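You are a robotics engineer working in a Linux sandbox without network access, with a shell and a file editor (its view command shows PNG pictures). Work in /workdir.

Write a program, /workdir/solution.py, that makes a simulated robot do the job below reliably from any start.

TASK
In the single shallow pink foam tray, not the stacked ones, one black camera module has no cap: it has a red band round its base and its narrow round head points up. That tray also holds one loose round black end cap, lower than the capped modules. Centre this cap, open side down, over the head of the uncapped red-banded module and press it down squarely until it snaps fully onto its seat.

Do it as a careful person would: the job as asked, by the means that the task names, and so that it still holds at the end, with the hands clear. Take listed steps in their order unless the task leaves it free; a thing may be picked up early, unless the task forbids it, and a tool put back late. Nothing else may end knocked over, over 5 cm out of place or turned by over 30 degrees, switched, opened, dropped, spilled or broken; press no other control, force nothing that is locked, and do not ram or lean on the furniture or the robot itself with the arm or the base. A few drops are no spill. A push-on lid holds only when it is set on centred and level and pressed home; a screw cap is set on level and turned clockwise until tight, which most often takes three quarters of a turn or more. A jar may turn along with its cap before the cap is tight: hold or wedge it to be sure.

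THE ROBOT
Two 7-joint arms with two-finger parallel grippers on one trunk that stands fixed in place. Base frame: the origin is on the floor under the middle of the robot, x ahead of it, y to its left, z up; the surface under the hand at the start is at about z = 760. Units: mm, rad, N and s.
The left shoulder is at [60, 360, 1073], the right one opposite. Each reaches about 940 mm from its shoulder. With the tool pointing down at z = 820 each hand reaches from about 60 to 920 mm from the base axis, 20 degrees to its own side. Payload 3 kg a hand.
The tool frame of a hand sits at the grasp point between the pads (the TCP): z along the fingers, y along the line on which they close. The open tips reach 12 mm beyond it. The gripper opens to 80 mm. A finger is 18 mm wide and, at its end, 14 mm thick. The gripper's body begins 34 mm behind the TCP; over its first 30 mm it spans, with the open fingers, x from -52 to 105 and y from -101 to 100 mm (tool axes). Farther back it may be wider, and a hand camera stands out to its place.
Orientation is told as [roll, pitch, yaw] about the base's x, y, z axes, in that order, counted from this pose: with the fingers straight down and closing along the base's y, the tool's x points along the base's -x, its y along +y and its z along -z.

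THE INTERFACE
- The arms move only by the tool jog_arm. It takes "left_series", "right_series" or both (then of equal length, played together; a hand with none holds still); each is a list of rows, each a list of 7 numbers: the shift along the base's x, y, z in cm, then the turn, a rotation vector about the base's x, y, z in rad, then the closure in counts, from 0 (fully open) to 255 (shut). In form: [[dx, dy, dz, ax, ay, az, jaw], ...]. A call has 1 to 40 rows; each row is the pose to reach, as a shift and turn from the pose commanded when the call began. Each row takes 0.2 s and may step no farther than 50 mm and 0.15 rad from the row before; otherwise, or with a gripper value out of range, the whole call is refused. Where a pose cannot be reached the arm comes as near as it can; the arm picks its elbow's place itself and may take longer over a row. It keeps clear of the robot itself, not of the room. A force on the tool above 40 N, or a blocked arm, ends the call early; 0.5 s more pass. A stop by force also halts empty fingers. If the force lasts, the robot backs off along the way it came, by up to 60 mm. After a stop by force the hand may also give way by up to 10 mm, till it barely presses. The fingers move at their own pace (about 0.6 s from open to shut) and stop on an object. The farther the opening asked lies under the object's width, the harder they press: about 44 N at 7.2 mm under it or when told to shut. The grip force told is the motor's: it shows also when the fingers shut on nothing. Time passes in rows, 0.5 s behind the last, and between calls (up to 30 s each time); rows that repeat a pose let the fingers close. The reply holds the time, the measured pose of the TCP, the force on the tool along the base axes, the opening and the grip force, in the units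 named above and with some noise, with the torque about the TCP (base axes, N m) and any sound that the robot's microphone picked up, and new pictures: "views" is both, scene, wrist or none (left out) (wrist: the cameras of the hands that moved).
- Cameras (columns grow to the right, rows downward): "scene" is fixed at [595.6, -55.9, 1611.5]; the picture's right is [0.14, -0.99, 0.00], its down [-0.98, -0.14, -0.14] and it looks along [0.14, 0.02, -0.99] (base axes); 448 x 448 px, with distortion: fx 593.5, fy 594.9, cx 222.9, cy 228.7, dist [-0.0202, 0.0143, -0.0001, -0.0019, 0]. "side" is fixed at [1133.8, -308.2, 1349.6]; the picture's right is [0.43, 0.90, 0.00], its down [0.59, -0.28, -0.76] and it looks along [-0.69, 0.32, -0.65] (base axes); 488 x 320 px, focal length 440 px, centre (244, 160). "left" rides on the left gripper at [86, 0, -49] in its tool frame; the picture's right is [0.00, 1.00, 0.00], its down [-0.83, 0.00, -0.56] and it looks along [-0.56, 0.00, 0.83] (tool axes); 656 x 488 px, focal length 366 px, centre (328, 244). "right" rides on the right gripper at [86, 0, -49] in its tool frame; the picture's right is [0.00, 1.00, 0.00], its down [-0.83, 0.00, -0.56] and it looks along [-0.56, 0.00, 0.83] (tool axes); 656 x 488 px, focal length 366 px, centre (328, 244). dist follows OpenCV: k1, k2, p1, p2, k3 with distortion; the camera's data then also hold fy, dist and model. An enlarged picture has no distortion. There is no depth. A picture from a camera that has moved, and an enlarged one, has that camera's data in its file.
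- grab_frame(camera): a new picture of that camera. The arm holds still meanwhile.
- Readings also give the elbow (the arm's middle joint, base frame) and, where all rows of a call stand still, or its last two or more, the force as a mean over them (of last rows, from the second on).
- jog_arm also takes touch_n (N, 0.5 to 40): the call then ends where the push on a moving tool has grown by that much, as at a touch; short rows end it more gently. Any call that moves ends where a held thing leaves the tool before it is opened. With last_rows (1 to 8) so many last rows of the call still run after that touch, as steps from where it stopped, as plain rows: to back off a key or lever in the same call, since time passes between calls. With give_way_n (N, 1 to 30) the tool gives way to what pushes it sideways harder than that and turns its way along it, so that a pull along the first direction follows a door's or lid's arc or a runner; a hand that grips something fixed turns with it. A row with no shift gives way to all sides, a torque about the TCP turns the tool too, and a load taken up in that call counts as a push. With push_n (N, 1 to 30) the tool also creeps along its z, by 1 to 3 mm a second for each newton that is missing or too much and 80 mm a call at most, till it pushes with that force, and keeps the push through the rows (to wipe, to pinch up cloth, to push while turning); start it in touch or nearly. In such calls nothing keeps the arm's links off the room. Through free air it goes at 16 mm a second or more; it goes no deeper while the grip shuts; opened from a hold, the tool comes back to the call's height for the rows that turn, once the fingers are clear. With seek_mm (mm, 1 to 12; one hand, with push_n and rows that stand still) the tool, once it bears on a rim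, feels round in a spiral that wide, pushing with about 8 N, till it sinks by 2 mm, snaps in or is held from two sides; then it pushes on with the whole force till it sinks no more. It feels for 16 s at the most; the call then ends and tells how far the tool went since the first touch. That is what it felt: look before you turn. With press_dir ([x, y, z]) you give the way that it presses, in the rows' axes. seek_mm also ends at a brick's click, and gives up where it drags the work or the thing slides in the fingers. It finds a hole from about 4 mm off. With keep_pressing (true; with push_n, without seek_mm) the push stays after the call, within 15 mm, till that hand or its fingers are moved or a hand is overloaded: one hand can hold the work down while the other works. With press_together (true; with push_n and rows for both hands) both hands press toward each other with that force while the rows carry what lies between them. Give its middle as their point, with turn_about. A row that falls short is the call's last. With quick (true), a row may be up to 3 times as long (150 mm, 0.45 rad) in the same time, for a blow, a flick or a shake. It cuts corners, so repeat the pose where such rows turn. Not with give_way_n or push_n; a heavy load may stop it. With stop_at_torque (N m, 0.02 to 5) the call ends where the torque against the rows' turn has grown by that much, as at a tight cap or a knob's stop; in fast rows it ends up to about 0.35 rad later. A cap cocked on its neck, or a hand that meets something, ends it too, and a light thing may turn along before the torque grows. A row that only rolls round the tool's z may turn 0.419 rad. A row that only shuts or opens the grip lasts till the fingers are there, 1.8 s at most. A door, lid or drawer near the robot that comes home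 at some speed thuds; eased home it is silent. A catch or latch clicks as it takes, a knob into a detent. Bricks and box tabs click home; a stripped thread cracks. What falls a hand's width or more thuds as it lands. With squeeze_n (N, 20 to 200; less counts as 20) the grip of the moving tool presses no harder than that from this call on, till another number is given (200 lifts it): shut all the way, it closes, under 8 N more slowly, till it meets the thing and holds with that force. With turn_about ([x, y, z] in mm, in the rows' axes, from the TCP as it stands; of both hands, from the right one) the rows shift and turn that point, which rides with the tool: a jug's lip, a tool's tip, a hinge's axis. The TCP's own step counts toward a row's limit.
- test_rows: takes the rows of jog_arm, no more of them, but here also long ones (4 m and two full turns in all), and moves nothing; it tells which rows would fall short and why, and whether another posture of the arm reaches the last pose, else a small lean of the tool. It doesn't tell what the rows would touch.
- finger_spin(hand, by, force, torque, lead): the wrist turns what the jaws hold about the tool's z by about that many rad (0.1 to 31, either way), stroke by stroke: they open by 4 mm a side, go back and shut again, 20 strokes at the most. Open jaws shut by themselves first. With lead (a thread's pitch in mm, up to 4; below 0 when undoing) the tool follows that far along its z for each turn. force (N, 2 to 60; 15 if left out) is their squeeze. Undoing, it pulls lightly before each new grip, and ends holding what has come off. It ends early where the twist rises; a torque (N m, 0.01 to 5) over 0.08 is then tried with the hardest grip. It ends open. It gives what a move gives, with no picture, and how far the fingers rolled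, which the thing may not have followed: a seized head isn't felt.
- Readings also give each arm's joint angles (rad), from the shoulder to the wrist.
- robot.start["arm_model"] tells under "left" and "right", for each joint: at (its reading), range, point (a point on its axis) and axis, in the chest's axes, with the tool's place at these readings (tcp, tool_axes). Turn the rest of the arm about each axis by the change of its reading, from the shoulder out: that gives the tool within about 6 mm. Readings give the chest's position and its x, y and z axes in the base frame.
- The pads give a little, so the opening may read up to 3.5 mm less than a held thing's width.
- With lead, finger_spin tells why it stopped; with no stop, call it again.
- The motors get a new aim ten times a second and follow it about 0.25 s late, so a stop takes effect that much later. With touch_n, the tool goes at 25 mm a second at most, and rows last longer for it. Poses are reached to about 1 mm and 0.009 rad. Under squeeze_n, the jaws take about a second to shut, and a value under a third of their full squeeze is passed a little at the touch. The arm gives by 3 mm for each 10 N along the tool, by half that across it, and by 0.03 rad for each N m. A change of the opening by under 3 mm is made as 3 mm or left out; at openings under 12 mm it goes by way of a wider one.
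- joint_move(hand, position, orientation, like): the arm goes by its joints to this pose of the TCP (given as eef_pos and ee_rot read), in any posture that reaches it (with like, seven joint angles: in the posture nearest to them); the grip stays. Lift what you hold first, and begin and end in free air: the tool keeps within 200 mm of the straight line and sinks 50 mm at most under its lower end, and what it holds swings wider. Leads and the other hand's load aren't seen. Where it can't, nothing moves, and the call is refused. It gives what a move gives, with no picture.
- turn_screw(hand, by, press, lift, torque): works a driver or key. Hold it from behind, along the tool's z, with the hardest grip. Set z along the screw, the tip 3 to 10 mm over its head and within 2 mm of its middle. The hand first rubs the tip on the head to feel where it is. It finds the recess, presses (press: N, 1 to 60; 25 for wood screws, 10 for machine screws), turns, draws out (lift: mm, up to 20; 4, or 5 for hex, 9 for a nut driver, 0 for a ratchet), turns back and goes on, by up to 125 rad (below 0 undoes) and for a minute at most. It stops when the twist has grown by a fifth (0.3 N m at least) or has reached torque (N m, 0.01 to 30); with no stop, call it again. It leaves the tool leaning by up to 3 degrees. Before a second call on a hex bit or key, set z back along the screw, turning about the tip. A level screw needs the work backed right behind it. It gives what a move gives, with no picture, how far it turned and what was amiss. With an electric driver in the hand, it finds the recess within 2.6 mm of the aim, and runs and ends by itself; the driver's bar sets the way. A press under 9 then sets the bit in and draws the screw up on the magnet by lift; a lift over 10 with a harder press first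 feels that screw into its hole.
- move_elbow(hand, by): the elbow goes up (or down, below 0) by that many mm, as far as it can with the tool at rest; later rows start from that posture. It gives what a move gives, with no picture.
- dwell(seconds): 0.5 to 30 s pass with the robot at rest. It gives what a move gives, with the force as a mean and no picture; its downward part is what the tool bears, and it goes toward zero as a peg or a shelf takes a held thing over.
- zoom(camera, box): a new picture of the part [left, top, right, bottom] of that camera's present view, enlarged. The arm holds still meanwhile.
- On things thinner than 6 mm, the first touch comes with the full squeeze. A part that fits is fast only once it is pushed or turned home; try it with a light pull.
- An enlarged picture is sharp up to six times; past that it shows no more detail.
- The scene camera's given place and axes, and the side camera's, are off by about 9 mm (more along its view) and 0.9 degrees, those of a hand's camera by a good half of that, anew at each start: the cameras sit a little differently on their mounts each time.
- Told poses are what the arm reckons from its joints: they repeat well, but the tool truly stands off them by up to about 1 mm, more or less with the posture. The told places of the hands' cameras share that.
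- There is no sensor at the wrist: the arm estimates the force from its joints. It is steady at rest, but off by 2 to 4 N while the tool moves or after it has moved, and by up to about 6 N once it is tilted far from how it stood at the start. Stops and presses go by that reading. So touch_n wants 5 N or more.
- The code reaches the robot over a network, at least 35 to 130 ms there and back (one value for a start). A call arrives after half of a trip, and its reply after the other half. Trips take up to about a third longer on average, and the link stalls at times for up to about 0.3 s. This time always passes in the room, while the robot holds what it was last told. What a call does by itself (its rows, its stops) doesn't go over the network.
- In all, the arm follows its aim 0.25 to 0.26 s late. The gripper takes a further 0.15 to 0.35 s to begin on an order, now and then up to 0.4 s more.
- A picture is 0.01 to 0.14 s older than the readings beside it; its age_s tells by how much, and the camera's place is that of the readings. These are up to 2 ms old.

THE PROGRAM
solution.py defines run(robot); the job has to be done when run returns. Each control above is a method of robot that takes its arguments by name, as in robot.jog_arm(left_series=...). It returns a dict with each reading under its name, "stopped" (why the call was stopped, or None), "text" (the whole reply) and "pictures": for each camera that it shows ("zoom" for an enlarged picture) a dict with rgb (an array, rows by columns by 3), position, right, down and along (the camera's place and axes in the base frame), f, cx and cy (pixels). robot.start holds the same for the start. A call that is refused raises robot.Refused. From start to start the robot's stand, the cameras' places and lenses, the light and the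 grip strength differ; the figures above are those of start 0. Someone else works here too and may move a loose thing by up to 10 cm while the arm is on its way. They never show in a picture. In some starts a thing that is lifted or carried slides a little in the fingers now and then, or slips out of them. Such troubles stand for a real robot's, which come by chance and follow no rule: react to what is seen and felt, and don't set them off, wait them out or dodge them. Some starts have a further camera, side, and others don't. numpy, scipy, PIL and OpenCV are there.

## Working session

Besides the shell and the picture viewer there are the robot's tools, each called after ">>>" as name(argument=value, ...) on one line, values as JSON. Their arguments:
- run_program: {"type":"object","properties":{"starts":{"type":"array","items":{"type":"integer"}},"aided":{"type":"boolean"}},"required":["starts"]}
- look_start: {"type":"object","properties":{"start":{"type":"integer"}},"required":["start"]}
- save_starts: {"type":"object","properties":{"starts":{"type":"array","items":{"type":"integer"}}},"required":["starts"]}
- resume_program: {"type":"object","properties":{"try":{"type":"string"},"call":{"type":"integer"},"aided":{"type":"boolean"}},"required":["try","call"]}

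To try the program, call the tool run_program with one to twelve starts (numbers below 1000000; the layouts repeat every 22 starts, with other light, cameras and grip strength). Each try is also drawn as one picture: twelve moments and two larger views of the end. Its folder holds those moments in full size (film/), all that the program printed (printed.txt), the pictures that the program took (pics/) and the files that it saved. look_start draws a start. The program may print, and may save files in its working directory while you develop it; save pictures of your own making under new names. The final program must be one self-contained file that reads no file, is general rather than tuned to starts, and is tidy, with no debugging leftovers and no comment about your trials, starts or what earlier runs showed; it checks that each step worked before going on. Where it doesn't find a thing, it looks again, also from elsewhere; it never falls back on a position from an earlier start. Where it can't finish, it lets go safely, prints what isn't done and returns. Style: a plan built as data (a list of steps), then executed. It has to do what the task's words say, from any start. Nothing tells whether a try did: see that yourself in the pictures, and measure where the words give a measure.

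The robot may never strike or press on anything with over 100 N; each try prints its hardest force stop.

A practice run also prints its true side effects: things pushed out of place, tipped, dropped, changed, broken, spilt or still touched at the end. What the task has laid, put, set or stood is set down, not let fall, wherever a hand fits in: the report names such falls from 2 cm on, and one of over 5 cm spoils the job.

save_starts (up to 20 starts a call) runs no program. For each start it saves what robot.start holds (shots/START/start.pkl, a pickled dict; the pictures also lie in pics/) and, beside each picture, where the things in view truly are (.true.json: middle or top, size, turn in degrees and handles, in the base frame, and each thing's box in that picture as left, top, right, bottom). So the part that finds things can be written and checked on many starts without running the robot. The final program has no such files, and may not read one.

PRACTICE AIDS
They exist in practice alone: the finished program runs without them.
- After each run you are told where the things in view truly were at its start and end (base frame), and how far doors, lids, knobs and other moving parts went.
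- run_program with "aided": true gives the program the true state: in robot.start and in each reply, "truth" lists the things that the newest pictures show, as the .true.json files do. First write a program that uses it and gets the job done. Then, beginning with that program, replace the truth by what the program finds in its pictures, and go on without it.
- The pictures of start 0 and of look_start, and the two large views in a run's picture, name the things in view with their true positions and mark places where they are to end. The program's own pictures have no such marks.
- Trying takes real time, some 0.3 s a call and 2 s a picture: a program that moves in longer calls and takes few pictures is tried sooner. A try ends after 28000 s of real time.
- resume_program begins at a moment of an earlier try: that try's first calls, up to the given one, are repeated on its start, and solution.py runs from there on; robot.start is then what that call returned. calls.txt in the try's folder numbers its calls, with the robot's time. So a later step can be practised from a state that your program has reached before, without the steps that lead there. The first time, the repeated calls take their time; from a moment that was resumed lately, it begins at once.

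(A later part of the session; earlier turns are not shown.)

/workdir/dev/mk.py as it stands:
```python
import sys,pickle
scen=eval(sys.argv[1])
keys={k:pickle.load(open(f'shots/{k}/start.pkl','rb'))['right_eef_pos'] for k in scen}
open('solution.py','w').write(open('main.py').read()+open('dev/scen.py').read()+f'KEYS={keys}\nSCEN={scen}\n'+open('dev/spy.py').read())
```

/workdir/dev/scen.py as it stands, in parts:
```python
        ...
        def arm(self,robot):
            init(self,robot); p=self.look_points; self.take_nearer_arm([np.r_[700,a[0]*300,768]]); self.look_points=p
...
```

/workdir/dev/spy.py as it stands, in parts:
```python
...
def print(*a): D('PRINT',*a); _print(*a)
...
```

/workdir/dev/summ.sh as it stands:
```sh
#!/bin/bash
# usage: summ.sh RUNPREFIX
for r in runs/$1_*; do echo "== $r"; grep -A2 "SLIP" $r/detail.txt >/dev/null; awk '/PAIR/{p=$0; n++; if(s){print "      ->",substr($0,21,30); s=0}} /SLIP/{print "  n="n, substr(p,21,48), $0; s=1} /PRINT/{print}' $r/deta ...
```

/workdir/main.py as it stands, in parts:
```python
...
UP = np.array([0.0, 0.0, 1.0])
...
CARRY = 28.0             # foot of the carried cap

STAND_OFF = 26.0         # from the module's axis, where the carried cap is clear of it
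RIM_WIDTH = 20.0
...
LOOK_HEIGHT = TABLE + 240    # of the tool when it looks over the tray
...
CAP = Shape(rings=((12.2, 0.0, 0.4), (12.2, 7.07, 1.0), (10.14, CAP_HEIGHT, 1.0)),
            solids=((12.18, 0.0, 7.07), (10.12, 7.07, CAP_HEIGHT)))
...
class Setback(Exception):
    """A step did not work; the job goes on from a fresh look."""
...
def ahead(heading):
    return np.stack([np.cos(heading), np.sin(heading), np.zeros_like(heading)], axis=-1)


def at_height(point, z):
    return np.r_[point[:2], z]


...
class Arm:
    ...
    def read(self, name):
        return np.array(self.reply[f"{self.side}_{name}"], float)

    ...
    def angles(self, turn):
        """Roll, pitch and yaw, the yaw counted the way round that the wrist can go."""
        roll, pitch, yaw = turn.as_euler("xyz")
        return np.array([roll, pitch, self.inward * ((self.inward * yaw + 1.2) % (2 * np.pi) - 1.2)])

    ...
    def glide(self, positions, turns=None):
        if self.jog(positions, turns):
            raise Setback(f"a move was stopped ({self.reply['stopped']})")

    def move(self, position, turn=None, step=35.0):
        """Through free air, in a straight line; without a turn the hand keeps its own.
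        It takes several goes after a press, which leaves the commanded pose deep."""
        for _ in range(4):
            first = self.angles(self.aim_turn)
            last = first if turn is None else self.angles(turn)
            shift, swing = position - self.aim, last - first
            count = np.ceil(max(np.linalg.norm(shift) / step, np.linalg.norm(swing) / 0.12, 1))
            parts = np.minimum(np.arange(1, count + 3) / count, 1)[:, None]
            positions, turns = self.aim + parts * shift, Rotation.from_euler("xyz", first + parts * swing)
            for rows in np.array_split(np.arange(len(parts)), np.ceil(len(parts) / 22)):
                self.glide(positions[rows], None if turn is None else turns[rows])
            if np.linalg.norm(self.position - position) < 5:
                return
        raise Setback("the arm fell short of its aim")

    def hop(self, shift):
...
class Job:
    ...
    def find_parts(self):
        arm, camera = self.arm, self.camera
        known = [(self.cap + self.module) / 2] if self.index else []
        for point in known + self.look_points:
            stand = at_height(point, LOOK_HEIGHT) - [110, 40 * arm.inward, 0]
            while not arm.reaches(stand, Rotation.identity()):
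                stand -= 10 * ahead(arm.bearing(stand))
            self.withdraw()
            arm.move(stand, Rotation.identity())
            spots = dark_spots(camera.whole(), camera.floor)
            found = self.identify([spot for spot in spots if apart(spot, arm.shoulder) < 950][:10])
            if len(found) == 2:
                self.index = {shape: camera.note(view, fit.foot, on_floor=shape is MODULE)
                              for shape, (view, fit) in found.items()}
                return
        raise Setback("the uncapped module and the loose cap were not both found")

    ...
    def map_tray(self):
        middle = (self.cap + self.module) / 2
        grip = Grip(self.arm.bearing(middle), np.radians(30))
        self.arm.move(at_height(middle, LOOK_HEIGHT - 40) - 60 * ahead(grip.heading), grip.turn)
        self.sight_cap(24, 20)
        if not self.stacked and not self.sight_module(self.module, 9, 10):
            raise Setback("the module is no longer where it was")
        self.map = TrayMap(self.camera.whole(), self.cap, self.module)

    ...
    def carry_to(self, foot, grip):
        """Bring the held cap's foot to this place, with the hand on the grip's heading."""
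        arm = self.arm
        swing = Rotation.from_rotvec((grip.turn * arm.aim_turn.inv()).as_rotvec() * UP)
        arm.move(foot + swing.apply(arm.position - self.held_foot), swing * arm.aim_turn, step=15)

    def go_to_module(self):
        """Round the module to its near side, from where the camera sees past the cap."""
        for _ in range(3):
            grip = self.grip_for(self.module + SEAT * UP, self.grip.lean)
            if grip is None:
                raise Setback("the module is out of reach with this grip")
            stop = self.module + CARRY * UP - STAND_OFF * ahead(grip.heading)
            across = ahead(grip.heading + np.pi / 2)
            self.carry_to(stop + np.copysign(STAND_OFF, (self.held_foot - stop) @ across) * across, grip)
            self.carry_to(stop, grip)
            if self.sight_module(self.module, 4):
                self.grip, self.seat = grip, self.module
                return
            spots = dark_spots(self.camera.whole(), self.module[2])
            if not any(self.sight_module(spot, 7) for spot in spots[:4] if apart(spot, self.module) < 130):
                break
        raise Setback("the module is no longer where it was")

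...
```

>>> run_program(starts=[12,15,18,19,20,21], aided=true)

```text
start 12: the program ran to its end; ended at 111 s after 81 calls; force stops 0; side effects: none; picture: runs/030_start12/film.png
truly, at the start (base frame, mm): red-banded reject module middle [790.0, -50.0, 778.0], turned -90.0 degrees; round cap middle [757.0, -201.0, 785.0], turned 80.0 degrees; camera module middle [757.0, -201.0, 778.0], turned 80.0 degrees; round cap middle [789.0, -203.0, 785.0], turned -140.0 degrees; round cap middle [764.0, -166.0, 785.0], turned -150.0 degrees; camera module middle [789.0, -203.0, 778.0], turned -140.0 degrees; camera module middle [764.0, -166.0, 778.0], turned -150.0 degrees; camera module middle [878.0, -286.0, 823.0], turned -97.0 degrees; camera module middle [878.0, -319.0, 823.0], turned -81.0 degrees; round cap middle [798.0, -158.0, 785.0], turned -145.0 degrees; camera module middle [877.0, -353.0, 823.0], turned -88.0 degrees; camera module middle [798.0, -158.0, 778.0], turned -145.0 degrees; camera module middle [876.0, -386.0, 823.0], turned -84.0 degrees; camera module middle [877.0, -420.0, 823.0], turned -87.0 degrees; camera module middle [911.0, -319.0, 823.0], turned -90.0 degrees; camera module middle [912.0, -286.0, 823.0], turned -93.0 degrees
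truly, at the end (base frame, mm): red-banded reject module middle [763.0, -97.0, 778.0], turned -87.0 degrees; round cap middle [763.0, -97.0, 785.0], turned -117.0 degrees; round cap middle [764.0, -166.0, 785.0], turned -150.0 degrees; round cap middle [798.0, -158.0, 785.0], turned -145.0 degrees; camera module middle [764.0, -166.0, 778.0], turned -150.0 degrees; round cap middle [757.0, -201.0, 785.0], turned 80.0 degrees; camera module middle [798.0, -158.0, 778.0], turned -145.0 degrees; camera module middle [757.0, -201.0, 778.0], turned 80.0 degrees; round cap middle [789.0, -203.0, 785.0], turned -140.0 degrees; camera module middle [789.0, -203.0, 778.0], turned -140.0 degrees; camera module middle [878.0, -286.0, 823.0], turned -97.0 degrees; foam work tray middle [931.0, -51.0, 774.0], turned -90.0 degrees; camera module middle [912.0, -286.0, 823.0], turned -93.0 degrees; camera module middle [878.0, -319.0, 823.0], turned -81.0 degrees; camera module middle [911.0, -319.0, 823.0], turned -90.0 degrees; camera module middle [945.0, -286.0, 823.0], turned -93.0 degrees
scenario ('drop',)
could not centre the cap and set it over the head: the cap slipped out of the fingers
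cap +0.1 mm over its seat, tilted 0.4 degrees, snap heard
done: the cap is snapped onto the red-banded module

start 15: the program ran to its end; ended at 151 s after 126 calls; force stops 0; side effects: none; picture: runs/030_start15/film.png
truly, at the start (base frame, mm): red-banded reject module middle [790.0, -50.0, 778.0], turned -90.0 degrees; round cap middle [757.0, -201.0, 785.0], turned 80.0 degrees; camera module middle [757.0, -201.0, 778.0], turned 80.0 degrees; round cap middle [764.0, -166.0, 785.0], turned -150.0 degrees; camera module middle [764.0, -166.0, 778.0], turned -150.0 degrees; round cap middle [789.0, -203.0, 785.0], turned -140.0 degrees; camera module middle [789.0, -203.0, 778.0], turned -140.0 degrees; round cap middle [800.0, 40.0, 774.0], turned -90.0 degrees; round cap middle [798.0, -158.0, 785.0], turned -145.0 degrees; camera module middle [798.0, -158.0, 778.0], turned -145.0 degrees; round cap middle [951.0, 273.0, 965.0], turned 128.0 degrees; round cap middle [950.0, 301.0, 965.0], turned 139.0 degrees; camera module middle [878.0, -286.0, 823.0], turned -97.0 degrees; camera module middle [878.0, -319.0, 823.0], turned -81.0 degrees; camera module middle [877.0, -353.0, 823.0], turned -88.0 degrees; round cap middle [978.0, 273.0, 965.0], turned 140.0 degrees
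truly, at the end (base frame, mm): red-banded reject module middle [791.0, -49.0, 778.0], turned -91.0 degrees; round cap middle [791.0, -49.0, 785.0], turned -97.0 degrees; round cap middle [764.0, -166.0, 785.0], turned -150.0 degrees; round cap middle [798.0, -158.0, 785.0], turned -145.0 degrees; camera module middle [764.0, -166.0, 778.0], turned -150.0 degrees; camera module middle [798.0, -158.0, 778.0], turned -145.0 degrees; round cap middle [757.0, -201.0, 785.0], turned 80.0 degrees; round cap middle [789.0, -203.0, 785.0], turned -140.0 degrees; camera module middle [757.0, -201.0, 778.0], turned 80.0 degrees; camera module middle [789.0, -203.0, 778.0], turned -140.0 degrees; foam work tray middle [931.0, -51.0, 774.0], turned -90.0 degrees; camera module middle [878.0, -286.0, 823.0], turned -97.0 degrees; camera module middle [912.0, -286.0, 823.0], turned -93.0 degrees; camera module middle [945.0, -286.0, 823.0], turned -93.0 degrees; round cap middle [1090.0, -60.0, 785.0], turned 160.0 degrees; round cap middle [1042.0, 110.0, 785.0], turned -160.0 degrees
scenario ('drop',)
could not centre the cap and set it over the head: the cap slipped out of the fingers
cap -0.4 mm over its seat, tilted 0.3 degrees, snap heard
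done: the cap is snapped onto the red-banded module

start 18: the program ran to its end; ended at 140 s after 103 calls; force stops 0; side effects: none; picture: runs/030_start18/film.png
truly, at the start (base frame, mm): red-banded reject module middle [790.0, -50.0, 778.0], turned -90.0 degrees; round cap middle [757.0, -201.0, 785.0], turned 80.0 degrees; camera module middle [757.0, -201.0, 778.0], turned 80.0 degrees; round cap middle [764.0, -166.0, 785.0], turned -150.0 degrees; camera module middle [764.0, -166.0, 778.0], turned -150.0 degrees; round cap middle [789.0, -203.0, 785.0], turned -140.0 degrees; camera module middle [789.0, -203.0, 778.0], turned -140.0 degrees; round cap middle [798.0, -158.0, 785.0], turned -145.0 degrees; camera module middle [798.0, -158.0, 778.0], turned -145.0 degrees; round cap middle [800.0, 40.0, 774.0], turned -90.0 degrees; camera module middle [878.0, -286.0, 823.0], turned -97.0 degrees; camera module middle [878.0, -319.0, 823.0], turned -81.0 degrees; camera module middle [877.0, -353.0, 823.0], turned -88.0 degrees; camera module middle [876.0, -386.0, 823.0], turned -84.0 degrees; camera module middle [877.0, -420.0, 823.0], turned -87.0 degrees; camera module middle [912.0, -286.0, 823.0], turned -93.0 degrees
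truly, at the end (base frame, mm): red-banded reject module middle [791.0, -49.0, 778.0], turned -90.0 degrees; round cap middle [791.0, -49.0, 785.0], turned -96.0 degrees; round cap middle [764.0, -166.0, 785.0], turned -150.0 degrees; round cap middle [798.0, -158.0, 785.0], turned -145.0 degrees; camera module middle [764.0, -166.0, 778.0], turned -150.0 degrees; camera module middle [798.0, -158.0, 778.0], turned -145.0 degrees; round cap middle [757.0, -201.0, 785.0], turned 80.0 degrees; round cap middle [789.0, -203.0, 785.0], turned -140.0 degrees; camera module middle [757.0, -201.0, 778.0], turned 80.0 degrees; camera module middle [789.0, -203.0, 778.0], turned -140.0 degrees; foam work tray middle [931.0, -51.0, 774.0], turned -90.0 degrees; camera module middle [878.0, -286.0, 823.0], turned -97.0 degrees; round cap middle [1041.0, 110.0, 785.0], turned -160.0 degrees; camera module middle [1090.0, -60.0, 778.0], turned 160.0 degrees; camera module middle [1041.0, 110.0, 778.0], turned -160.0 degrees; cardboard pad middle [987.0, -374.0, 808.0], turned -91.0 degrees
scenario ('drop',)
could not centre the cap and set it over the head: the cap slipped out of the fingers
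cap -0.3 mm over its seat, tilted 0.3 degrees, snap heard
done: the cap is snapped onto the red-banded module

start 19: the program ran to its end; ended at 103 s after 73 calls; force stops 0; side effects: none; picture: runs/030_start19/film.png
truly, at the start (base frame, mm): red-banded reject module middle [790.0, -50.0, 778.0], turned -90.0 degrees; round cap middle [951.0, 273.0, 965.0], turned 128.0 degrees; round cap middle [950.0, 301.0, 965.0], turned 139.0 degrees; round cap middle [800.0, 40.0, 774.0], turned -90.0 degrees; round cap middle [757.0, -201.0, 785.0], turned 80.0 degrees; round cap middle [978.0, 273.0, 965.0], turned 140.0 degrees; camera module middle [757.0, -201.0, 778.0], turned 80.0 degrees; round cap middle [977.0, 301.0, 965.0], turned 161.0 degrees; round cap middle [764.0, -166.0, 785.0], turned -150.0 degrees; round cap middle [976.0, 329.0, 965.0], turned -144.0 degrees; round cap middle [789.0, -203.0, 785.0], turned -140.0 degrees; camera module middle [764.0, -166.0, 778.0], turned -150.0 degrees; camera module middle [789.0, -203.0, 778.0], turned -140.0 degrees; round cap middle [798.0, -158.0, 785.0], turned -145.0 degrees; camera module middle [798.0, -158.0, 778.0], turned -145.0 degrees; round cap middle [1025.0, 275.0, 965.0], turned -165.0 degrees
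truly, at the end (base frame, mm): red-banded reject module middle [791.0, -50.0, 778.0], turned -90.0 degrees; round cap middle [791.0, -50.0, 785.0], turned -96.0 degrees; round cap middle [764.0, -166.0, 785.0], turned -150.0 degrees; round cap middle [798.0, -158.0, 785.0], turned -145.0 degrees; camera module middle [764.0, -166.0, 778.0], turned -150.0 degrees; camera module middle [798.0, -158.0, 778.0], turned -145.0 degrees; round cap middle [757.0, -201.0, 785.0], turned 80.0 degrees; round cap middle [789.0, -203.0, 785.0], turned -140.0 degrees; camera module middle [757.0, -201.0, 778.0], turned 80.0 degrees; camera module middle [789.0, -203.0, 778.0], turned -140.0 degrees; foam work tray middle [931.0, -51.0, 774.0], turned -90.0 degrees; camera module middle [878.0, -286.0, 823.0], turned -97.0 degrees; round cap middle [1047.0, -209.0, 785.0], turned -165.0 degrees; camera module middle [1047.0, -209.0, 778.0], turned -165.0 degrees; round cap middle [1066.0, -186.0, 785.0], turned 180.0 degrees; round cap middle [1041.0, 110.0, 785.0], turned -160.0 degrees
scenario ('drop',)
could not centre the cap and set it over the head: the cap slipped out of the fingers
cap +0.1 mm over its seat, tilted 0.4 degrees, snap heard
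done: the cap is snapped onto the red-banded module

start 20: the program ran to its end; ended at 203 s after 127 calls; force stops 0; side effects: none; picture: runs/030_start20/film.png
truly, at the start (base frame, mm): red-banded reject module middle [790.0, -50.0, 778.0], turned -90.0 degrees; round cap middle [757.0, -201.0, 785.0], turned 80.0 degrees; round cap middle [764.0, -166.0, 785.0], turned -150.0 degrees; camera module middle [757.0, -201.0, 778.0], turned 80.0 degrees; camera module middle [764.0, -166.0, 778.0], turned -150.0 degrees; round cap middle [789.0, -203.0, 785.0], turned -140.0 degrees; camera module middle [789.0, -203.0, 778.0], turned -140.0 degrees; round cap middle [798.0, -158.0, 785.0], turned -145.0 degrees; camera module middle [798.0, -158.0, 778.0], turned -145.0 degrees; camera module middle [878.0, -286.0, 823.0], turned -97.0 degrees; round cap middle [800.0, 40.0, 774.0], turned -90.0 degrees; camera module middle [878.0, -319.0, 823.0], turned -81.0 degrees; camera module middle [877.0, -353.0, 823.0], turned -88.0 degrees; camera module middle [912.0, -286.0, 823.0], turned -93.0 degrees; camera module middle [876.0, -386.0, 823.0], turned -84.0 degrees
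truly, at the end (base frame, mm): red-banded reject module middle [880.0, -19.0, 778.0], turned -93.0 degrees; round cap middle [798.0, -158.0, 785.0], turned -145.0 degrees; round cap middle [764.0, -166.0, 785.0], turned -150.0 degrees; camera module middle [798.0, -158.0, 778.0], turned -145.0 degrees; camera module middle [764.0, -166.0, 778.0], turned -150.0 degrees; round cap middle [869.0, -80.0, 774.0], turned -105.0 degrees; round cap middle [757.0, -201.0, 785.0], turned 80.0 degrees; round cap middle [789.0, -203.0, 785.0], turned -140.0 degrees; camera module middle [757.0, -201.0, 778.0], turned 80.0 degrees; camera module middle [789.0, -203.0, 778.0], turned -140.0 degrees; foam work tray middle [931.0, -51.0, 774.0], turned -90.0 degrees; camera module middle [979.0, -287.0, 823.0], turned -90.0 degrees; camera module middle [1012.0, -287.0, 823.0], turned -95.0 degrees; round cap middle [1047.0, -209.0, 785.0], turned -165.0 degrees; camera module middle [1047.0, -209.0, 778.0], turned -165.0 degrees; round cap middle [1066.0, -186.0, 785.0], turned 180.0 degrees
scenario ('drop',)
could not carry the cap to the module: the module is out of reach with this grip
could not keep to this arm: the other arm is nearer to them
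could not carry the cap to the module: the module is out of reach with this grip
could not carry the cap to free floor: a move was stopped (stopped in row 4 (right hand): the held thing left the tool; the commanded pose is now the measured one)
could not carry the cap to the module: the module is out of reach with this grip
could not map the tray from above: row 1 steps farther than a row can; nothing moved
could not map the tray from above: row 1 steps farther than a row can; nothing moved
could not map the tray from above: row 1 steps farther than a row can; nothing moved
could not map the tray from above: row 1 steps farther than a row can; nothing moved
not done: the cap is not known to be snapped onto the red-banded module

start 21: the program ran to its end; ended at 102 s after 73 calls; force stops 0; side effects: none; picture: runs/030_start21/film.png
truly, at the start (base frame, mm): red-banded reject module middle [790.0, -50.0, 778.0], turned -90.0 degrees; round cap middle [757.0, -201.0, 785.0], turned 80.0 degrees; camera module middle [757.0, -201.0, 778.0], turned 80.0 degrees; round cap middle [764.0, -166.0, 785.0], turned -150.0 degrees; round cap middle [789.0, -203.0, 785.0], turned -140.0 degrees; camera module middle [764.0, -166.0, 778.0], turned -150.0 degrees; camera module middle [789.0, -203.0, 778.0], turned -140.0 degrees; round cap middle [950.0, 301.0, 965.0], turned 139.0 degrees; round cap middle [951.0, 273.0, 965.0], turned 128.0 degrees; round cap middle [798.0, -158.0, 785.0], turned -145.0 degrees; camera module middle [878.0, -286.0, 823.0], turned -97.0 degrees; camera module middle [798.0, -158.0, 778.0], turned -145.0 degrees; camera module middle [878.0, -319.0, 823.0], turned -81.0 degrees; camera module middle [877.0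, -353.0, 823.0], turned -88.0 degrees; round cap middle [977.0, 301.0, 965.0], turned 161.0 degrees; round cap middle [978.0, 273.0, 965.0], turned 140.0 degrees
truly, at the end (base frame, mm): red-banded reject module middle [791.0, -51.0, 778.0], turned -90.0 degrees; round cap middle [791.0, -51.0, 785.0], turned -96.0 degrees; round cap middle [798.0, -158.0, 785.0], turned -145.0 degrees; round cap middle [764.0, -166.0, 785.0], turned -150.0 degrees; camera module middle [798.0, -158.0, 778.0], turned -145.0 degrees; camera module middle [764.0, -166.0, 778.0], turned -150.0 degrees; round cap middle [757.0, -201.0, 785.0], turned 80.0 degrees; round cap middle [789.0, -203.0, 785.0], turned -140.0 degrees; camera module middle [757.0, -201.0, 778.0], turned 80.0 degrees; camera module middle [789.0, -203.0, 778.0], turned -140.0 degrees; foam work tray middle [931.0, -51.0, 774.0], turned -90.0 degrees; camera module middle [878.0, -286.0, 823.0], turned -97.0 degrees; camera module middle [912.0, -286.0, 823.0], turned -93.0 degrees; camera module middle [878.0, -319.0, 823.0], turned -81.0 degrees; camera module middle [945.0, -286.0, 823.0], turned -93.0 degrees; camera module middle [911.0, -319.0, 823.0], turned -90.0 degrees
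scenario ('drop',)
could not centre the cap and set it over the head: the cap slipped out of the fingers
cap +0.3 mm over its seat, tilted 0.2 degrees, snap heard
done: the cap is snapped onto the red-banded module
```

```bash
cd /workdir; grep "STEP\|PRINT" runs/030_start20/detail.txt | grep -v "park\|come to\|keep to this arm \[" | sed -n 6,48p | cut -c1-150; grep -B12 "row 1 steps" runs/030_start20/detail.txt | grep "^#" | head -3 | cut -c1-150;  bash dev/summ.sh 030 2>/dev/null | grep -v PRINT | head -30
```

```text
STEP go over the cap [-24.  22.] [([790.0, -50.0, 778.0], 0), ([800.0, 40.0, 774.0], 0)]
STEP grasp the cap [-24.  22.] [([790.0, -50.0, 778.0], 0), ([800.0, 40.0, 774.0], 0)]
STEP lift the cap [-24.  22.] [([790.0, -50.0, 778.0], 0), ([799.0, 39.0, 775.0], 0)]
STEP DEV drop [-24.  22.] [([790.0, -50.0, 778.0], 0), ([799.0, 39.0, 802.0], 0)]
STEP carry the cap to the module [-24.  22.] [([790.0, -50.0, 778.0], 0), ([799.0, 39.0, 774.0], 0)]
PRINT could not carry the cap to the module: the module is out of reach with this grip
STEP take the hand away [-24.  22.] [([880.0, -19.0, 778.0], 0), ([799.0, 39.0, 774.0], 0)]
STEP find the module and the loose cap [-24.  22.] [([880.0, -19.0, 778.0], 0), ([799.0, 39.0, 774.0], 0)]
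PRINT could not keep to this arm: the other arm is nearer to them
STEP take the hand away [-24.  22.] [([880.0, -19.0, 778.0], 0), ([799.0, 39.0, 774.0], 0)]
STEP find the module and the loose cap [-24.  22.] [([880.0, -19.0, 778.0], 0)]
STEP map the tray from above [-24.  22.] [([880.0, -19.0, 778.0], 0), ([799.0, 39.0, 774.0], 0)]
STEP choose a grip [-24.  22.] [([880.0, -19.0, 778.0], 0), ([799.0, 39.0, 774.0], 0)]
STEP go over the cap [28. 22.] [([880.0, -19.0, 778.0], 0), ([799.0, 39.0, 774.0], 0)]
STEP grasp the cap [28. 22.] [([880.0, -19.0, 778.0], 0), ([799.0, 39.0, 774.0], 0)]
STEP lift the cap [28. 22.] [([880.0, -19.0, 778.0], 0), ([799.0, 39.0, 774.0], 0)]
STEP carry the cap to the module [28. 22.] [([880.0, -19.0, 778.0], 0), ([799.0, 39.0, 802.0], 0)]
PRINT could not carry the cap to the module: the module is out of reach with this grip
STEP carry the cap to free floor [28. 22.] [([880.0, -19.0, 778.0], 0), ([799.0, 39.0, 801.0], 0)]
PRINT could not carry the cap to free floor: a move was stopped (stopped in row 4 (right hand): the held thing left the tool; the commanded pose is no
STEP take the hand away [28. 22.] [([880.0, -19.0, 778.0], 0), ([827.0, 12.0, 774.0], 0)]
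STEP find the module and the loose cap [28. 22.] [([880.0, -19.0, 778.0], 0), ([826.0, 12.0, 774.0], 0)]
STEP map the tray from above [28. 22.] [([880.0, -19.0, 778.0], 0), ([826.0, 12.0, 774.0], 0)]
STEP choose a grip [28. 22.] [([880.0, -19.0, 778.0], 0), ([826.0, 12.0, 774.0], 0)]
STEP go over the cap [26. 22.] [([880.0, -19.0, 778.0], 0), ([826.0, 12.0, 774.0], 0)]
STEP grasp the cap [26. 22.] [([880.0, -19.0, 778.0], 0), ([826.0, 12.0, 774.0], 0)]
STEP lift the cap [26. 22.] [([880.0, -19.0, 778.0], 0), ([826.0, 12.0, 774.0], 0)]
STEP carry the cap to the module [26. 22.] [([880.0, -19.0, 778.0], 0), ([826.0, 12.0, 801.0], 0)]
PRINT could not carry the cap to the module: the module is out of reach with this grip
STEP carry the cap to free floor [26. 22.] [([880.0, -19.0, 778.0], 0), ([826.0, 12.0, 801.0], 0)]
STEP set the cap down [26. 22.] [([880.0, -19.0, 778.0], 0), ([869.0, -79.0, 783.0], 0)]
STEP open the fingers [26. 22.] [([880.0, -19.0, 778.0], 0), ([869.0, -80.0, 775.0], 0)]
STEP take the hand away [26. 22.] [([880.0, -19.0, 778.0], 0), ([869.0, -80.0, 774.0], 0)]
STEP find the module and the loose cap [26. 22.] [([880.0, -19.0, 778.0], 0), ([869.0, -80.0, 774.0], 0)]
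STEP map the tray from above [26. 22.] [([880.0, -19.0, 778.0], 0), ([869.0, -80.0, 774.0], 0)]
PRINT could not map the tray from above: row 1 steps farther than a row can; nothing moved
STEP take the hand away [26. 22.] [([880.0, -19.0, 778.0], 0), ([869.0, -80.0, 774.0], 0)]
STEP find the module and the loose cap [26. 22.] [([880.0, -19.0, 778.0], 0), ([869.0, -80.0, 774.0], 0)]
STEP map the tray from above [26. 22.] [([880.0, -19.0, 778.0], 0), ([869.0, -80.0, 774.0], 0)]
PRINT could not map the tray from above: row 1 steps farther than a row can; nothing moved
STEP take the hand away [26. 22.] [([880.0, -19.0, 778.0], 0), ([869.0, -80.0, 774.0], 0)]
STEP find the module and the loose cap [26. 22.] [([880.0, -19.0, 778.0], 0), ([869.0, -80.0, 774.0], 0)]
STEP map the tray from above [26. 22.] [([880.0, -19.0, 778.0], 0), ([869.0, -80.0, 774.0], 0)]
#99 t158.8 r [779.9, -66.9, 971.6] [0.004, 0.176, 1.62] F [-1.5, 1.7, -0.9] w 38.1 q4 0.761   
#100 t162.6 r [741.9, -42.9, 1000.0] [0.006, -0.001, 0.0] F [-0.8, 0.8, 1.6] w 38.1 q4 1.164   
#104 t167.7 r [764.7, -51.6, 987.0] [0.0, 0.16, 1.11] F [-1.6, 1.6, 0.0] w 38.1 q4 0.445   
== runs/030_start12
  n=3 [-0.08 -0.15 21.66] tilt [ 0.3 -0.3] seat [761.8    SLIP True lag 0.8
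== runs/030_start15
  n=5 [ 0.26  0.15 21.06] tilt [ 0.3 -0. ] seat [789.3    SLIP False lag 1.2
      -> [-1.39 -0.43 22.67] tilt [ 0.4
  n=8 [ 0.08 -0.03 21.51] tilt [ 0.4 -0. ] seat [789.6    SLIP False lag 1.2
      -> [-0.94  0.32 23.17] tilt [0.4 
  n=10 [ 0.11 -0.17 21.19] tilt [ 0.4 -0. ] seat [789.8    SLIP False lag 1.6
      -> [-0.93  0.22 22.85] tilt [0.4 
  n=14 [ 0.52 -0.06 21.23] tilt [0.3 0. ] seat [789.72     SLIP False lag 1.5
      -> [-1.79 -0.54 23.16] tilt [ 0.4
  n=20 [-0.3   0.44 21.65] tilt [0.2 0.1] seat [789.8      SLIP True lag 0.8
== runs/030_start18
  n=3 [ 0.25 -0.02 21.26] tilt [0.2 0.4] seat [789.74     SLIP False lag 1.8
      -> [-1.08  0.43 22.78] tilt [0.4 
  n=10 [-0.27 -0.21 21.36] tilt [0.3 0.4] seat [789.94     SLIP False lag 1.6
      -> [-1.76  0.31 23.49] tilt [0.4 
  n=13 [ 0.1   0.16 21.23] tilt [0.3 0.4] seat [790.42     SLIP True lag 0.7
== runs/030_start19
  n=2 [ 0.08  0.21 21.5 ] tilt [0.2 0.6] seat [790.43     SLIP True lag 0.9
== runs/030_start20
== runs/030_start21
  n=2 [-0.1  -0.11 21.32] tilt [-0.2  0.6] seat [790.9    SLIP True lag 1.0
```

```bash
cd /workdir; python - <<'E'
import pickle,numpy as np,re
for d in ['030_start15','030_start18','030_start21','026_start110']:
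    T=open(f'runs/{d}/detail.txt').read().split('\n'); print(d)
    for i,l in enumerate(T):
        if 'SLIP' in l:
            j=i-1; rows=[]
            while T[j].startswith('#'): rows.append(T[j]); j-=1
            zs=[re.findall(r'\[([^\]]*)\]',r) for r in rows[::-1]]
            cap=[x for x in T[i+1:i+3] if 'fit CAP' in x][-1]
            prev=[x for x in T[j-4:j] if 'fit CAP' in x][-1]
            print('  ',T[j][20:42],'seatz',T[j].split('seat')[1].split(']')[0].split()[-1],'z',[z[0].split(',')[2] for z in zs],'Fz',[z[2].split(',')[2] for z in zs],l.strip(),'capz',prev.split(']')[0].split()[-1],'->',cap.split(']')[0].split()[-1])
E
```

```text
030_start15
   [ 0.26  0.15 21.06] ti seatz 768. z [' 802.6'] Fz [' 4.8'] SLIP False lag 1.2 capz 789.06 -> 787.79
   [ 0.08 -0.03 21.51] ti seatz 768.29 z [' 802.7'] Fz [' 4.5'] SLIP False lag 1.2 capz 789.81 -> 787.84
   [ 0.11 -0.17 21.19] ti seatz 768.34 z [' 802.9', ' 802.8'] Fz [' 3.8', ' 5.4'] SLIP False lag 1.6 capz 789.53 -> 787.5
   [ 0.52 -0.06 21.23] ti seatz 768. z [' 802.7'] Fz [' 4.8'] SLIP False lag 1.5 capz 789.23 -> 787.77
   [-0.3   0.44 21.65] ti seatz 768.27 z [' 801.1', ' 800.0', ' 798.8', ' 797.9', ' 795.1'] Fz [' 1.7', ' 1.1', ' 2.2', ' 2.3', ' 4.6'] SLIP True lag 0.8 capz 789.91 -> 780.1
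030_start18
   [ 0.25 -0.02 21.26] ti seatz 767.65 z [' 803.5'] Fz [' 3.6'] SLIP False lag 1.8 capz 788.91 -> 787.49
   [-0.27 -0.21 21.36] ti seatz 767.99 z [' 803.2'] Fz [' 3.2'] SLIP False lag 1.6 capz 789.35 -> 787.69
   [ 0.1   0.16 21.23] ti seatz 768.19 z [' 801.9', ' 801.0', ' 799.7', ' 798.9', ' 795.7'] Fz [' 0.2', ' 0.1', ' -0.1', ' 0.0', ' 1.8'] SLIP True lag 0.7 capz 789.42 -> 779.92
030_start21
   [-0.1  -0.11 21.32] ti seatz 768.18 z [' 801.0', ' 799.9', ' 798.8', ' 797.5', ' 794.9'] Fz [' 2.4', ' 2.6', ' 2.7', ' 2.9', ' 5.8'] SLIP True lag 1.0 capz 789.49 -> 780.26
026_start110
   [ 0.27  0.02 21.5 ] ti seatz 768.06 z [' 801.2', ' 800.0', ' 799.1', ' 798.2', ' 795.4'] Fz [' -1.0', ' -0.2', ' -0.1', ' -0.1', ' 1.9'] SLIP True lag 1.3 capz 789.56 -> 780.48
```

```bash
cd /workdir; python - <<'E'
s=open('main.py').read()
def rep(a,b,n=1):
    global s
    assert s.count(a)==n,(s.count(a),a)
    s=s.replace(a,b)
rep('''        It takes several goes after a press, which leaves the commanded pose deep."""
        for _ in range(4):
''','''        It takes several goes for a long way, and after a press, which leaves the commanded pose deep."""
        for _ in range(5):
''')
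rep('''            parts = np.minimum(np.arange(1, count + 3) / count, 1)[:, None]
            positions, turns = self.aim + parts * shift, Rotation.from_euler("xyz", first + parts * swing)
            for rows in np.array_split(np.arange(len(parts)), np.ceil(len(parts) / 22)):
                self.glide(positions[rows], None if turn is None else turns[rows])
            if np.linalg.norm(self.position - position) < 5:
                return
        raise Setback("the arm fell short of its aim")
''','''            parts = np.minimum(np.arange(1, count + 3) / count, 1)[:22, None]
            turns = None if turn is None else Rotation.from_euler("xyz", first + parts * swing)
            self.glide(self.aim + parts * shift, turns)
            if parts[-1] == 1 and np.linalg.norm(self.position - position) < 5:
                return
        raise Setback("the arm fell short of its aim")

    def stand_upright(self, position, yaw=None):
        """Fingers straight down: only so has the wrist the reach to turn right round."""
        self.move(position, Rotation.from_euler("z", self.angles(self.aim_turn)[2] if yaw is None else yaw))
''')
rep('''            arm.move(stand, Rotation.identity())
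''','''            arm.stand_upright(stand)
            arm.stand_upright(stand, yaw=0.0)
''')
rep('''        self.arm.move(at_height(middle, LOOK_HEIGHT - 40)''','''        self.arm.stand_upright(self.arm.aim, yaw=grip.heading + np.pi)
        self.arm.move(at_height(middle, LOOK_HEIGHT - 40)''')
open('main.py','w').write(s)
E
sed -n '/def find_parts/,/def check_arm/p' main.py; python dev/mk.py "{20:('drop',),15:('visit',),22:('visit',),23:('visit',)}"
```

```text
    def find_parts(self):
        arm, camera = self.arm, self.camera
        known = [(self.cap + self.module) / 2] if self.index else []
        for point in known + self.look_points:
            stand = at_height(point, LOOK_HEIGHT) - [110, 40 * arm.inward, 0]
            while not arm.reaches(stand, Rotation.identity()):
                stand -= 10 * ahead(arm.bearing(stand))
            self.withdraw()
            arm.stand_upright(stand)
            arm.stand_upright(stand, yaw=0.0)
            spots = dark_spots(camera.whole(), camera.floor)
            found = self.identify([spot for spot in spots if apart(spot, arm.shoulder) < 950][:10])
            if len(found) == 2:
                self.index = {shape: camera.note(view, fit.foot, on_floor=shape is MODULE)
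                              for shape, (view, fit) in found.items()}
                return
        raise Setback("the uncapped module and the loose cap were not both found")

    def check_arm(self):
```

>>> run_program(starts=[20,15,22,23], aided=true)

```text
start 20: the program ran to its end; ended at 181 s after 120 calls; force stops 0; side effects: none; picture: runs/031_start20/film.png
truly, at the start (base frame, mm): red-banded reject module middle [790.0, -50.0, 778.0], turned -90.0 degrees; round cap middle [757.0, -201.0, 785.0], turned 80.0 degrees; round cap middle [764.0, -166.0, 785.0], turned -150.0 degrees; camera module middle [757.0, -201.0, 778.0], turned 80.0 degrees; camera module middle [764.0, -166.0, 778.0], turned -150.0 degrees; round cap middle [789.0, -203.0, 785.0], turned -140.0 degrees; camera module middle [789.0, -203.0, 778.0], turned -140.0 degrees; round cap middle [798.0, -158.0, 785.0], turned -145.0 degrees; camera module middle [798.0, -158.0, 778.0], turned -145.0 degrees; camera module middle [878.0, -286.0, 823.0], turned -97.0 degrees; round cap middle [800.0, 40.0, 774.0], turned -90.0 degrees; camera module middle [878.0, -319.0, 823.0], turned -81.0 degrees; camera module middle [877.0, -353.0, 823.0], turned -88.0 degrees; camera module middle [912.0, -286.0, 823.0], turned -93.0 degrees; camera module middle [876.0, -386.0, 823.0], turned -84.0 degrees
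truly, at the end (base frame, mm): red-banded reject module middle [886.0, -57.0, 778.0], turned -92.0 degrees; round cap middle [886.0, -57.0, 785.0], turned -88.0 degrees; round cap middle [798.0, -158.0, 785.0], turned -145.0 degrees; foam work tray middle [931.0, -51.0, 774.0], turned -90.0 degrees; camera module middle [798.0, -158.0, 778.0], turned -145.0 degrees; round cap middle [764.0, -166.0, 785.0], turned -150.0 degrees; camera module middle [764.0, -166.0, 778.0], turned -150.0 degrees; round cap middle [789.0, -203.0, 785.0], turned -140.0 degrees; camera module middle [789.0, -203.0, 778.0], turned -140.0 degrees; round cap middle [757.0, -201.0, 785.0], turned 80.0 degrees; camera module middle [757.0, -201.0, 778.0], turned 80.0 degrees; camera module middle [912.0, -286.0, 823.0], turned -93.0 degrees; camera module middle [945.0, -286.0, 823.0], turned -93.0 degrees; camera module middle [979.0, -287.0, 823.0], turned -90.0 degrees; round cap middle [1047.0, -209.0, 785.0], turned -165.0 degrees; round cap middle [1066.0, -186.0, 785.0], turned 180.0 degrees
scenario ('drop',)
could not carry the cap to the module: the module is no longer where it was
could not keep to this arm: the other arm is nearer to them
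could not carry the cap to the module: the module is out of reach with this grip
cap -0.3 mm over its seat, tilted 0.5 degrees, snap heard
done: the cap is snapped onto the red-banded module

start 15: the program ran to its end; ended at 67 s after 52 calls; force stops 0; side effects: none; picture: runs/031_start15/film.png
truly, at the start (base frame, mm): red-banded reject module middle [790.0, -50.0, 778.0], turned -90.0 degrees; round cap middle [757.0, -201.0, 785.0], turned 80.0 degrees; camera module middle [757.0, -201.0, 778.0], turned 80.0 degrees; round cap middle [764.0, -166.0, 785.0], turned -150.0 degrees; camera module middle [764.0, -166.0, 778.0], turned -150.0 degrees; round cap middle [789.0, -203.0, 785.0], turned -140.0 degrees; camera module middle [789.0, -203.0, 778.0], turned -140.0 degrees; round cap middle [800.0, 40.0, 774.0], turned -90.0 degrees; round cap middle [798.0, -158.0, 785.0], turned -145.0 degrees; camera module middle [798.0, -158.0, 778.0], turned -145.0 degrees; round cap middle [951.0, 273.0, 965.0], turned 128.0 degrees; round cap middle [950.0, 301.0, 965.0], turned 139.0 degrees; camera module middle [878.0, -286.0, 823.0], turned -97.0 degrees; camera module middle [878.0, -319.0, 823.0], turned -81.0 degrees; camera module middle [877.0, -353.0, 823.0], turned -88.0 degrees; round cap middle [978.0, 273.0, 965.0], turned 140.0 degrees
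truly, at the end (base frame, mm): red-banded reject module middle [791.0, -49.0, 778.0], turned -90.0 degrees; round cap middle [791.0, -49.0, 785.0], turned -120.0 degrees; round cap middle [764.0, -166.0, 785.0], turned -150.0 degrees; round cap middle [798.0, -158.0, 785.0], turned -145.0 degrees; camera module middle [764.0, -166.0, 778.0], turned -150.0 degrees; camera module middle [798.0, -158.0, 778.0], turned -145.0 degrees; round cap middle [757.0, -201.0, 785.0], turned 80.0 degrees; round cap middle [789.0, -203.0, 785.0], turned -140.0 degrees; camera module middle [757.0, -201.0, 778.0], turned 80.0 degrees; camera module middle [789.0, -203.0, 778.0], turned -140.0 degrees; foam work tray middle [931.0, -51.0, 774.0], turned -90.0 degrees; camera module middle [878.0, -286.0, 823.0], turned -97.0 degrees; camera module middle [912.0, -286.0, 823.0], turned -93.0 degrees; camera module middle [945.0, -286.0, 823.0], turned -93.0 degrees; round cap middle [1041.0, 110.0, 785.0], turned -160.0 degrees; round cap middle [1090.0, -60.0, 785.0], turned 160.0 degrees
scenario ('visit',)
cap +0.1 mm over its seat, tilted 0.2 degrees, snap heard
done: the cap is snapped onto the red-banded module

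start 22: the program ran to its end; ended at 75 s after 60 calls; force stops 0; side effects: none; picture: runs/031_start22/film.png
truly, at the start (base frame, mm): red-banded reject module middle [790.0, -100.0, 778.0], turned -90.0 degrees; round cap middle [757.0, -251.0, 785.0], turned 80.0 degrees; round cap middle [764.0, -216.0, 785.0], turned -150.0 degrees; camera module middle [757.0, -251.0, 778.0], turned 80.0 degrees; camera module middle [764.0, -216.0, 778.0], turned -150.0 degrees; round cap middle [789.0, -253.0, 785.0], turned -140.0 degrees; round cap middle [798.0, -208.0, 785.0], turned -145.0 degrees; camera module middle [789.0, -253.0, 778.0], turned -140.0 degrees; camera module middle [798.0, -208.0, 778.0], turned -145.0 degrees; round cap middle [800.0, -10.0, 774.0], turned -90.0 degrees; camera module middle [878.0, -336.0, 823.0], turned -97.0 degrees; round cap middle [951.0, 223.0, 965.0], turned 128.0 degrees; round cap middle [950.0, 251.0, 965.0], turned 139.0 degrees; camera module middle [878.0, -369.0, 823.0], turned -81.0 degrees
truly, at the end (base frame, mm): red-banded reject module middle [791.0, -99.0, 778.0], turned -90.0 degrees; round cap middle [791.0, -99.0, 785.0], turned -96.0 degrees; round cap middle [764.0, -216.0, 785.0], turned -150.0 degrees; round cap middle [798.0, -208.0, 785.0], turned -145.0 degrees; camera module middle [764.0, -216.0, 778.0], turned -150.0 degrees; camera module middle [798.0, -208.0, 778.0], turned -145.0 degrees; round cap middle [757.0, -251.0, 785.0], turned 80.0 degrees; round cap middle [789.0, -253.0, 785.0], turned -140.0 degrees; camera module middle [757.0, -251.0, 778.0], turned 80.0 degrees; camera module middle [789.0, -253.0, 778.0], turned -140.0 degrees; foam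 work tray middle [931.0, -101.0, 774.0], turned -90.0 degrees; camera module middle [878.0, -336.0, 823.0], turned -97.0 degrees; camera module middle [912.0, -336.0, 823.0], turned -93.0 degrees; camera module middle [878.0, -369.0, 823.0], turned -81.0 degrees; camera module middle [877.0, -403.0, 823.0], turned -88.0 degrees; camera module middle [1047.0, -259.0, 778.0], turned -165.0 degrees
scenario ('visit',)
cap -0.1 mm over its seat, tilted 0.5 degrees, snap heard
done: the cap is snapped onto the red-banded module

start 23: the program ran to its end; ended at 168 s after 116 calls; force stops 0; side effects: none; picture: runs/031_start23/film.png
truly, at the start (base frame, mm): red-banded reject module middle [740.0, -50.0, 778.0], turned -90.0 degrees; round cap middle [750.0, 40.0, 774.0], turned -90.0 degrees; round cap middle [707.0, -201.0, 785.0], turned 80.0 degrees; camera module middle [707.0, -201.0, 778.0], turned 80.0 degrees; round cap middle [714.0, -166.0, 785.0], turned -150.0 degrees; camera module middle [714.0, -166.0, 778.0], turned -150.0 degrees; foam channel tray middle [909.0, 442.0, 953.0], turned -88.0 degrees; round cap middle [739.0, -203.0, 785.0], turned -140.0 degrees; foam stacking tray middle [910.0, 427.0, 918.0], turned -90.0 degrees; camera module middle [739.0, -203.0, 778.0], turned -140.0 degrees; round cap middle [748.0, -158.0, 785.0], turned -145.0 degrees; foam stacking tray middle [914.0, 424.0, 872.0], turned -91.0 degrees; camera module middle [748.0, -158.0, 778.0], turned -145.0 degrees; foam stacking tray middle [910.0, 420.0, 827.0], turned -90.0 degrees; foam stacking tray middle [881.0, 409.0, 782.0], turned -88.0 degrees; camera module middle [828.0, -286.0, 823.0], turned -97.0 degrees
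truly, at the end (base frame, mm): red-banded reject module middle [740.0, -49.0, 778.0], turned -90.0 degrees; round cap middle [740.0, -49.0, 785.0], turned -153.0 degrees; round cap middle [714.0, -166.0, 785.0], turned -150.0 degrees; round cap middle [748.0, -158.0, 785.0], turned -145.0 degrees; camera module middle [714.0, -166.0, 778.0], turned -150.0 degrees; camera module middle [748.0, -158.0, 778.0], turned -145.0 degrees; round cap middle [707.0, -201.0, 785.0], turned 80.0 degrees; round cap middle [739.0, -203.0, 785.0], turned -140.0 degrees; camera module middle [707.0, -201.0, 778.0], turned 80.0 degrees; camera module middle [739.0, -203.0, 778.0], turned -140.0 degrees; foam work tray middle [881.0, -51.0, 774.0], turned -90.0 degrees; round cap middle [997.0, -209.0, 785.0], turned -165.0 degrees; camera module middle [997.0, -209.0, 778.0], turned -165.0 degrees; round cap middle [1016.0, -186.0, 785.0], turned 180.0 degrees; round cap middle [1040.0, -60.0, 785.0], turned 160.0 degrees; round cap middle [991.0, 110.0, 785.0], turned -160.0 degrees
scenario ('visit',)
could not carry the cap to the module: a move was stopped (stopped in row 3 (right hand): the held thing left the tool; the commanded pose is now the measured one)
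could not carry the cap to the module: a move was stopped (stopped in row 5 (right hand): the held thing left the tool; the commanded pose is now the measured one)
cap -0.0 mm over its seat, tilted 0.3 degrees, snap heard
done: the cap is snapped onto the red-banded module
```

```bash
cd /workdir; python - <<'E'
s=open('main.py').read()
def rep(a,b,n=1):
    global s
    assert s.count(a)==n,(s.count(a),a)
    s=s.replace(a,b)
rep('''            stop = self.module + CARRY * UP - STAND_OFF * ahead(grip.heading)
            across = ahead(grip.heading + np.pi / 2)
            self.carry_to(stop + np.copysign(STAND_OFF, (self.held_foot - stop) @ across) * across, grip)
            self.carry_to(stop, grip)
''','''            side = np.sign((self.held_foot - self.module) @ ahead(grip.heading + np.pi / 2))
            for angle in (side * np.pi / 3, 0.0):
                self.carry_to(self.module + CARRY * UP - STAND_OFF * ahead(grip.heading - angle), grip)
''')
rep('STAND_OFF = 26.0 ','STAND_OFF = 30.0 ')
rep('''    def go_to_module(self):
        """Round the module to its near side, from where the camera sees past the cap."""''','''    def go_to_module(self):
        """Go round the module to its near side, from where the camera sees past the cap."""''')
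open('main.py','w').write(s)
E
python dev/mk.py "{12:('drop_end',-30,0,28),13:('drop_end',-30,0,28),16:('drop_end',-15,26,28),17:('drop_end',-22.5,13,28)}"
```

```text
(no output)
```

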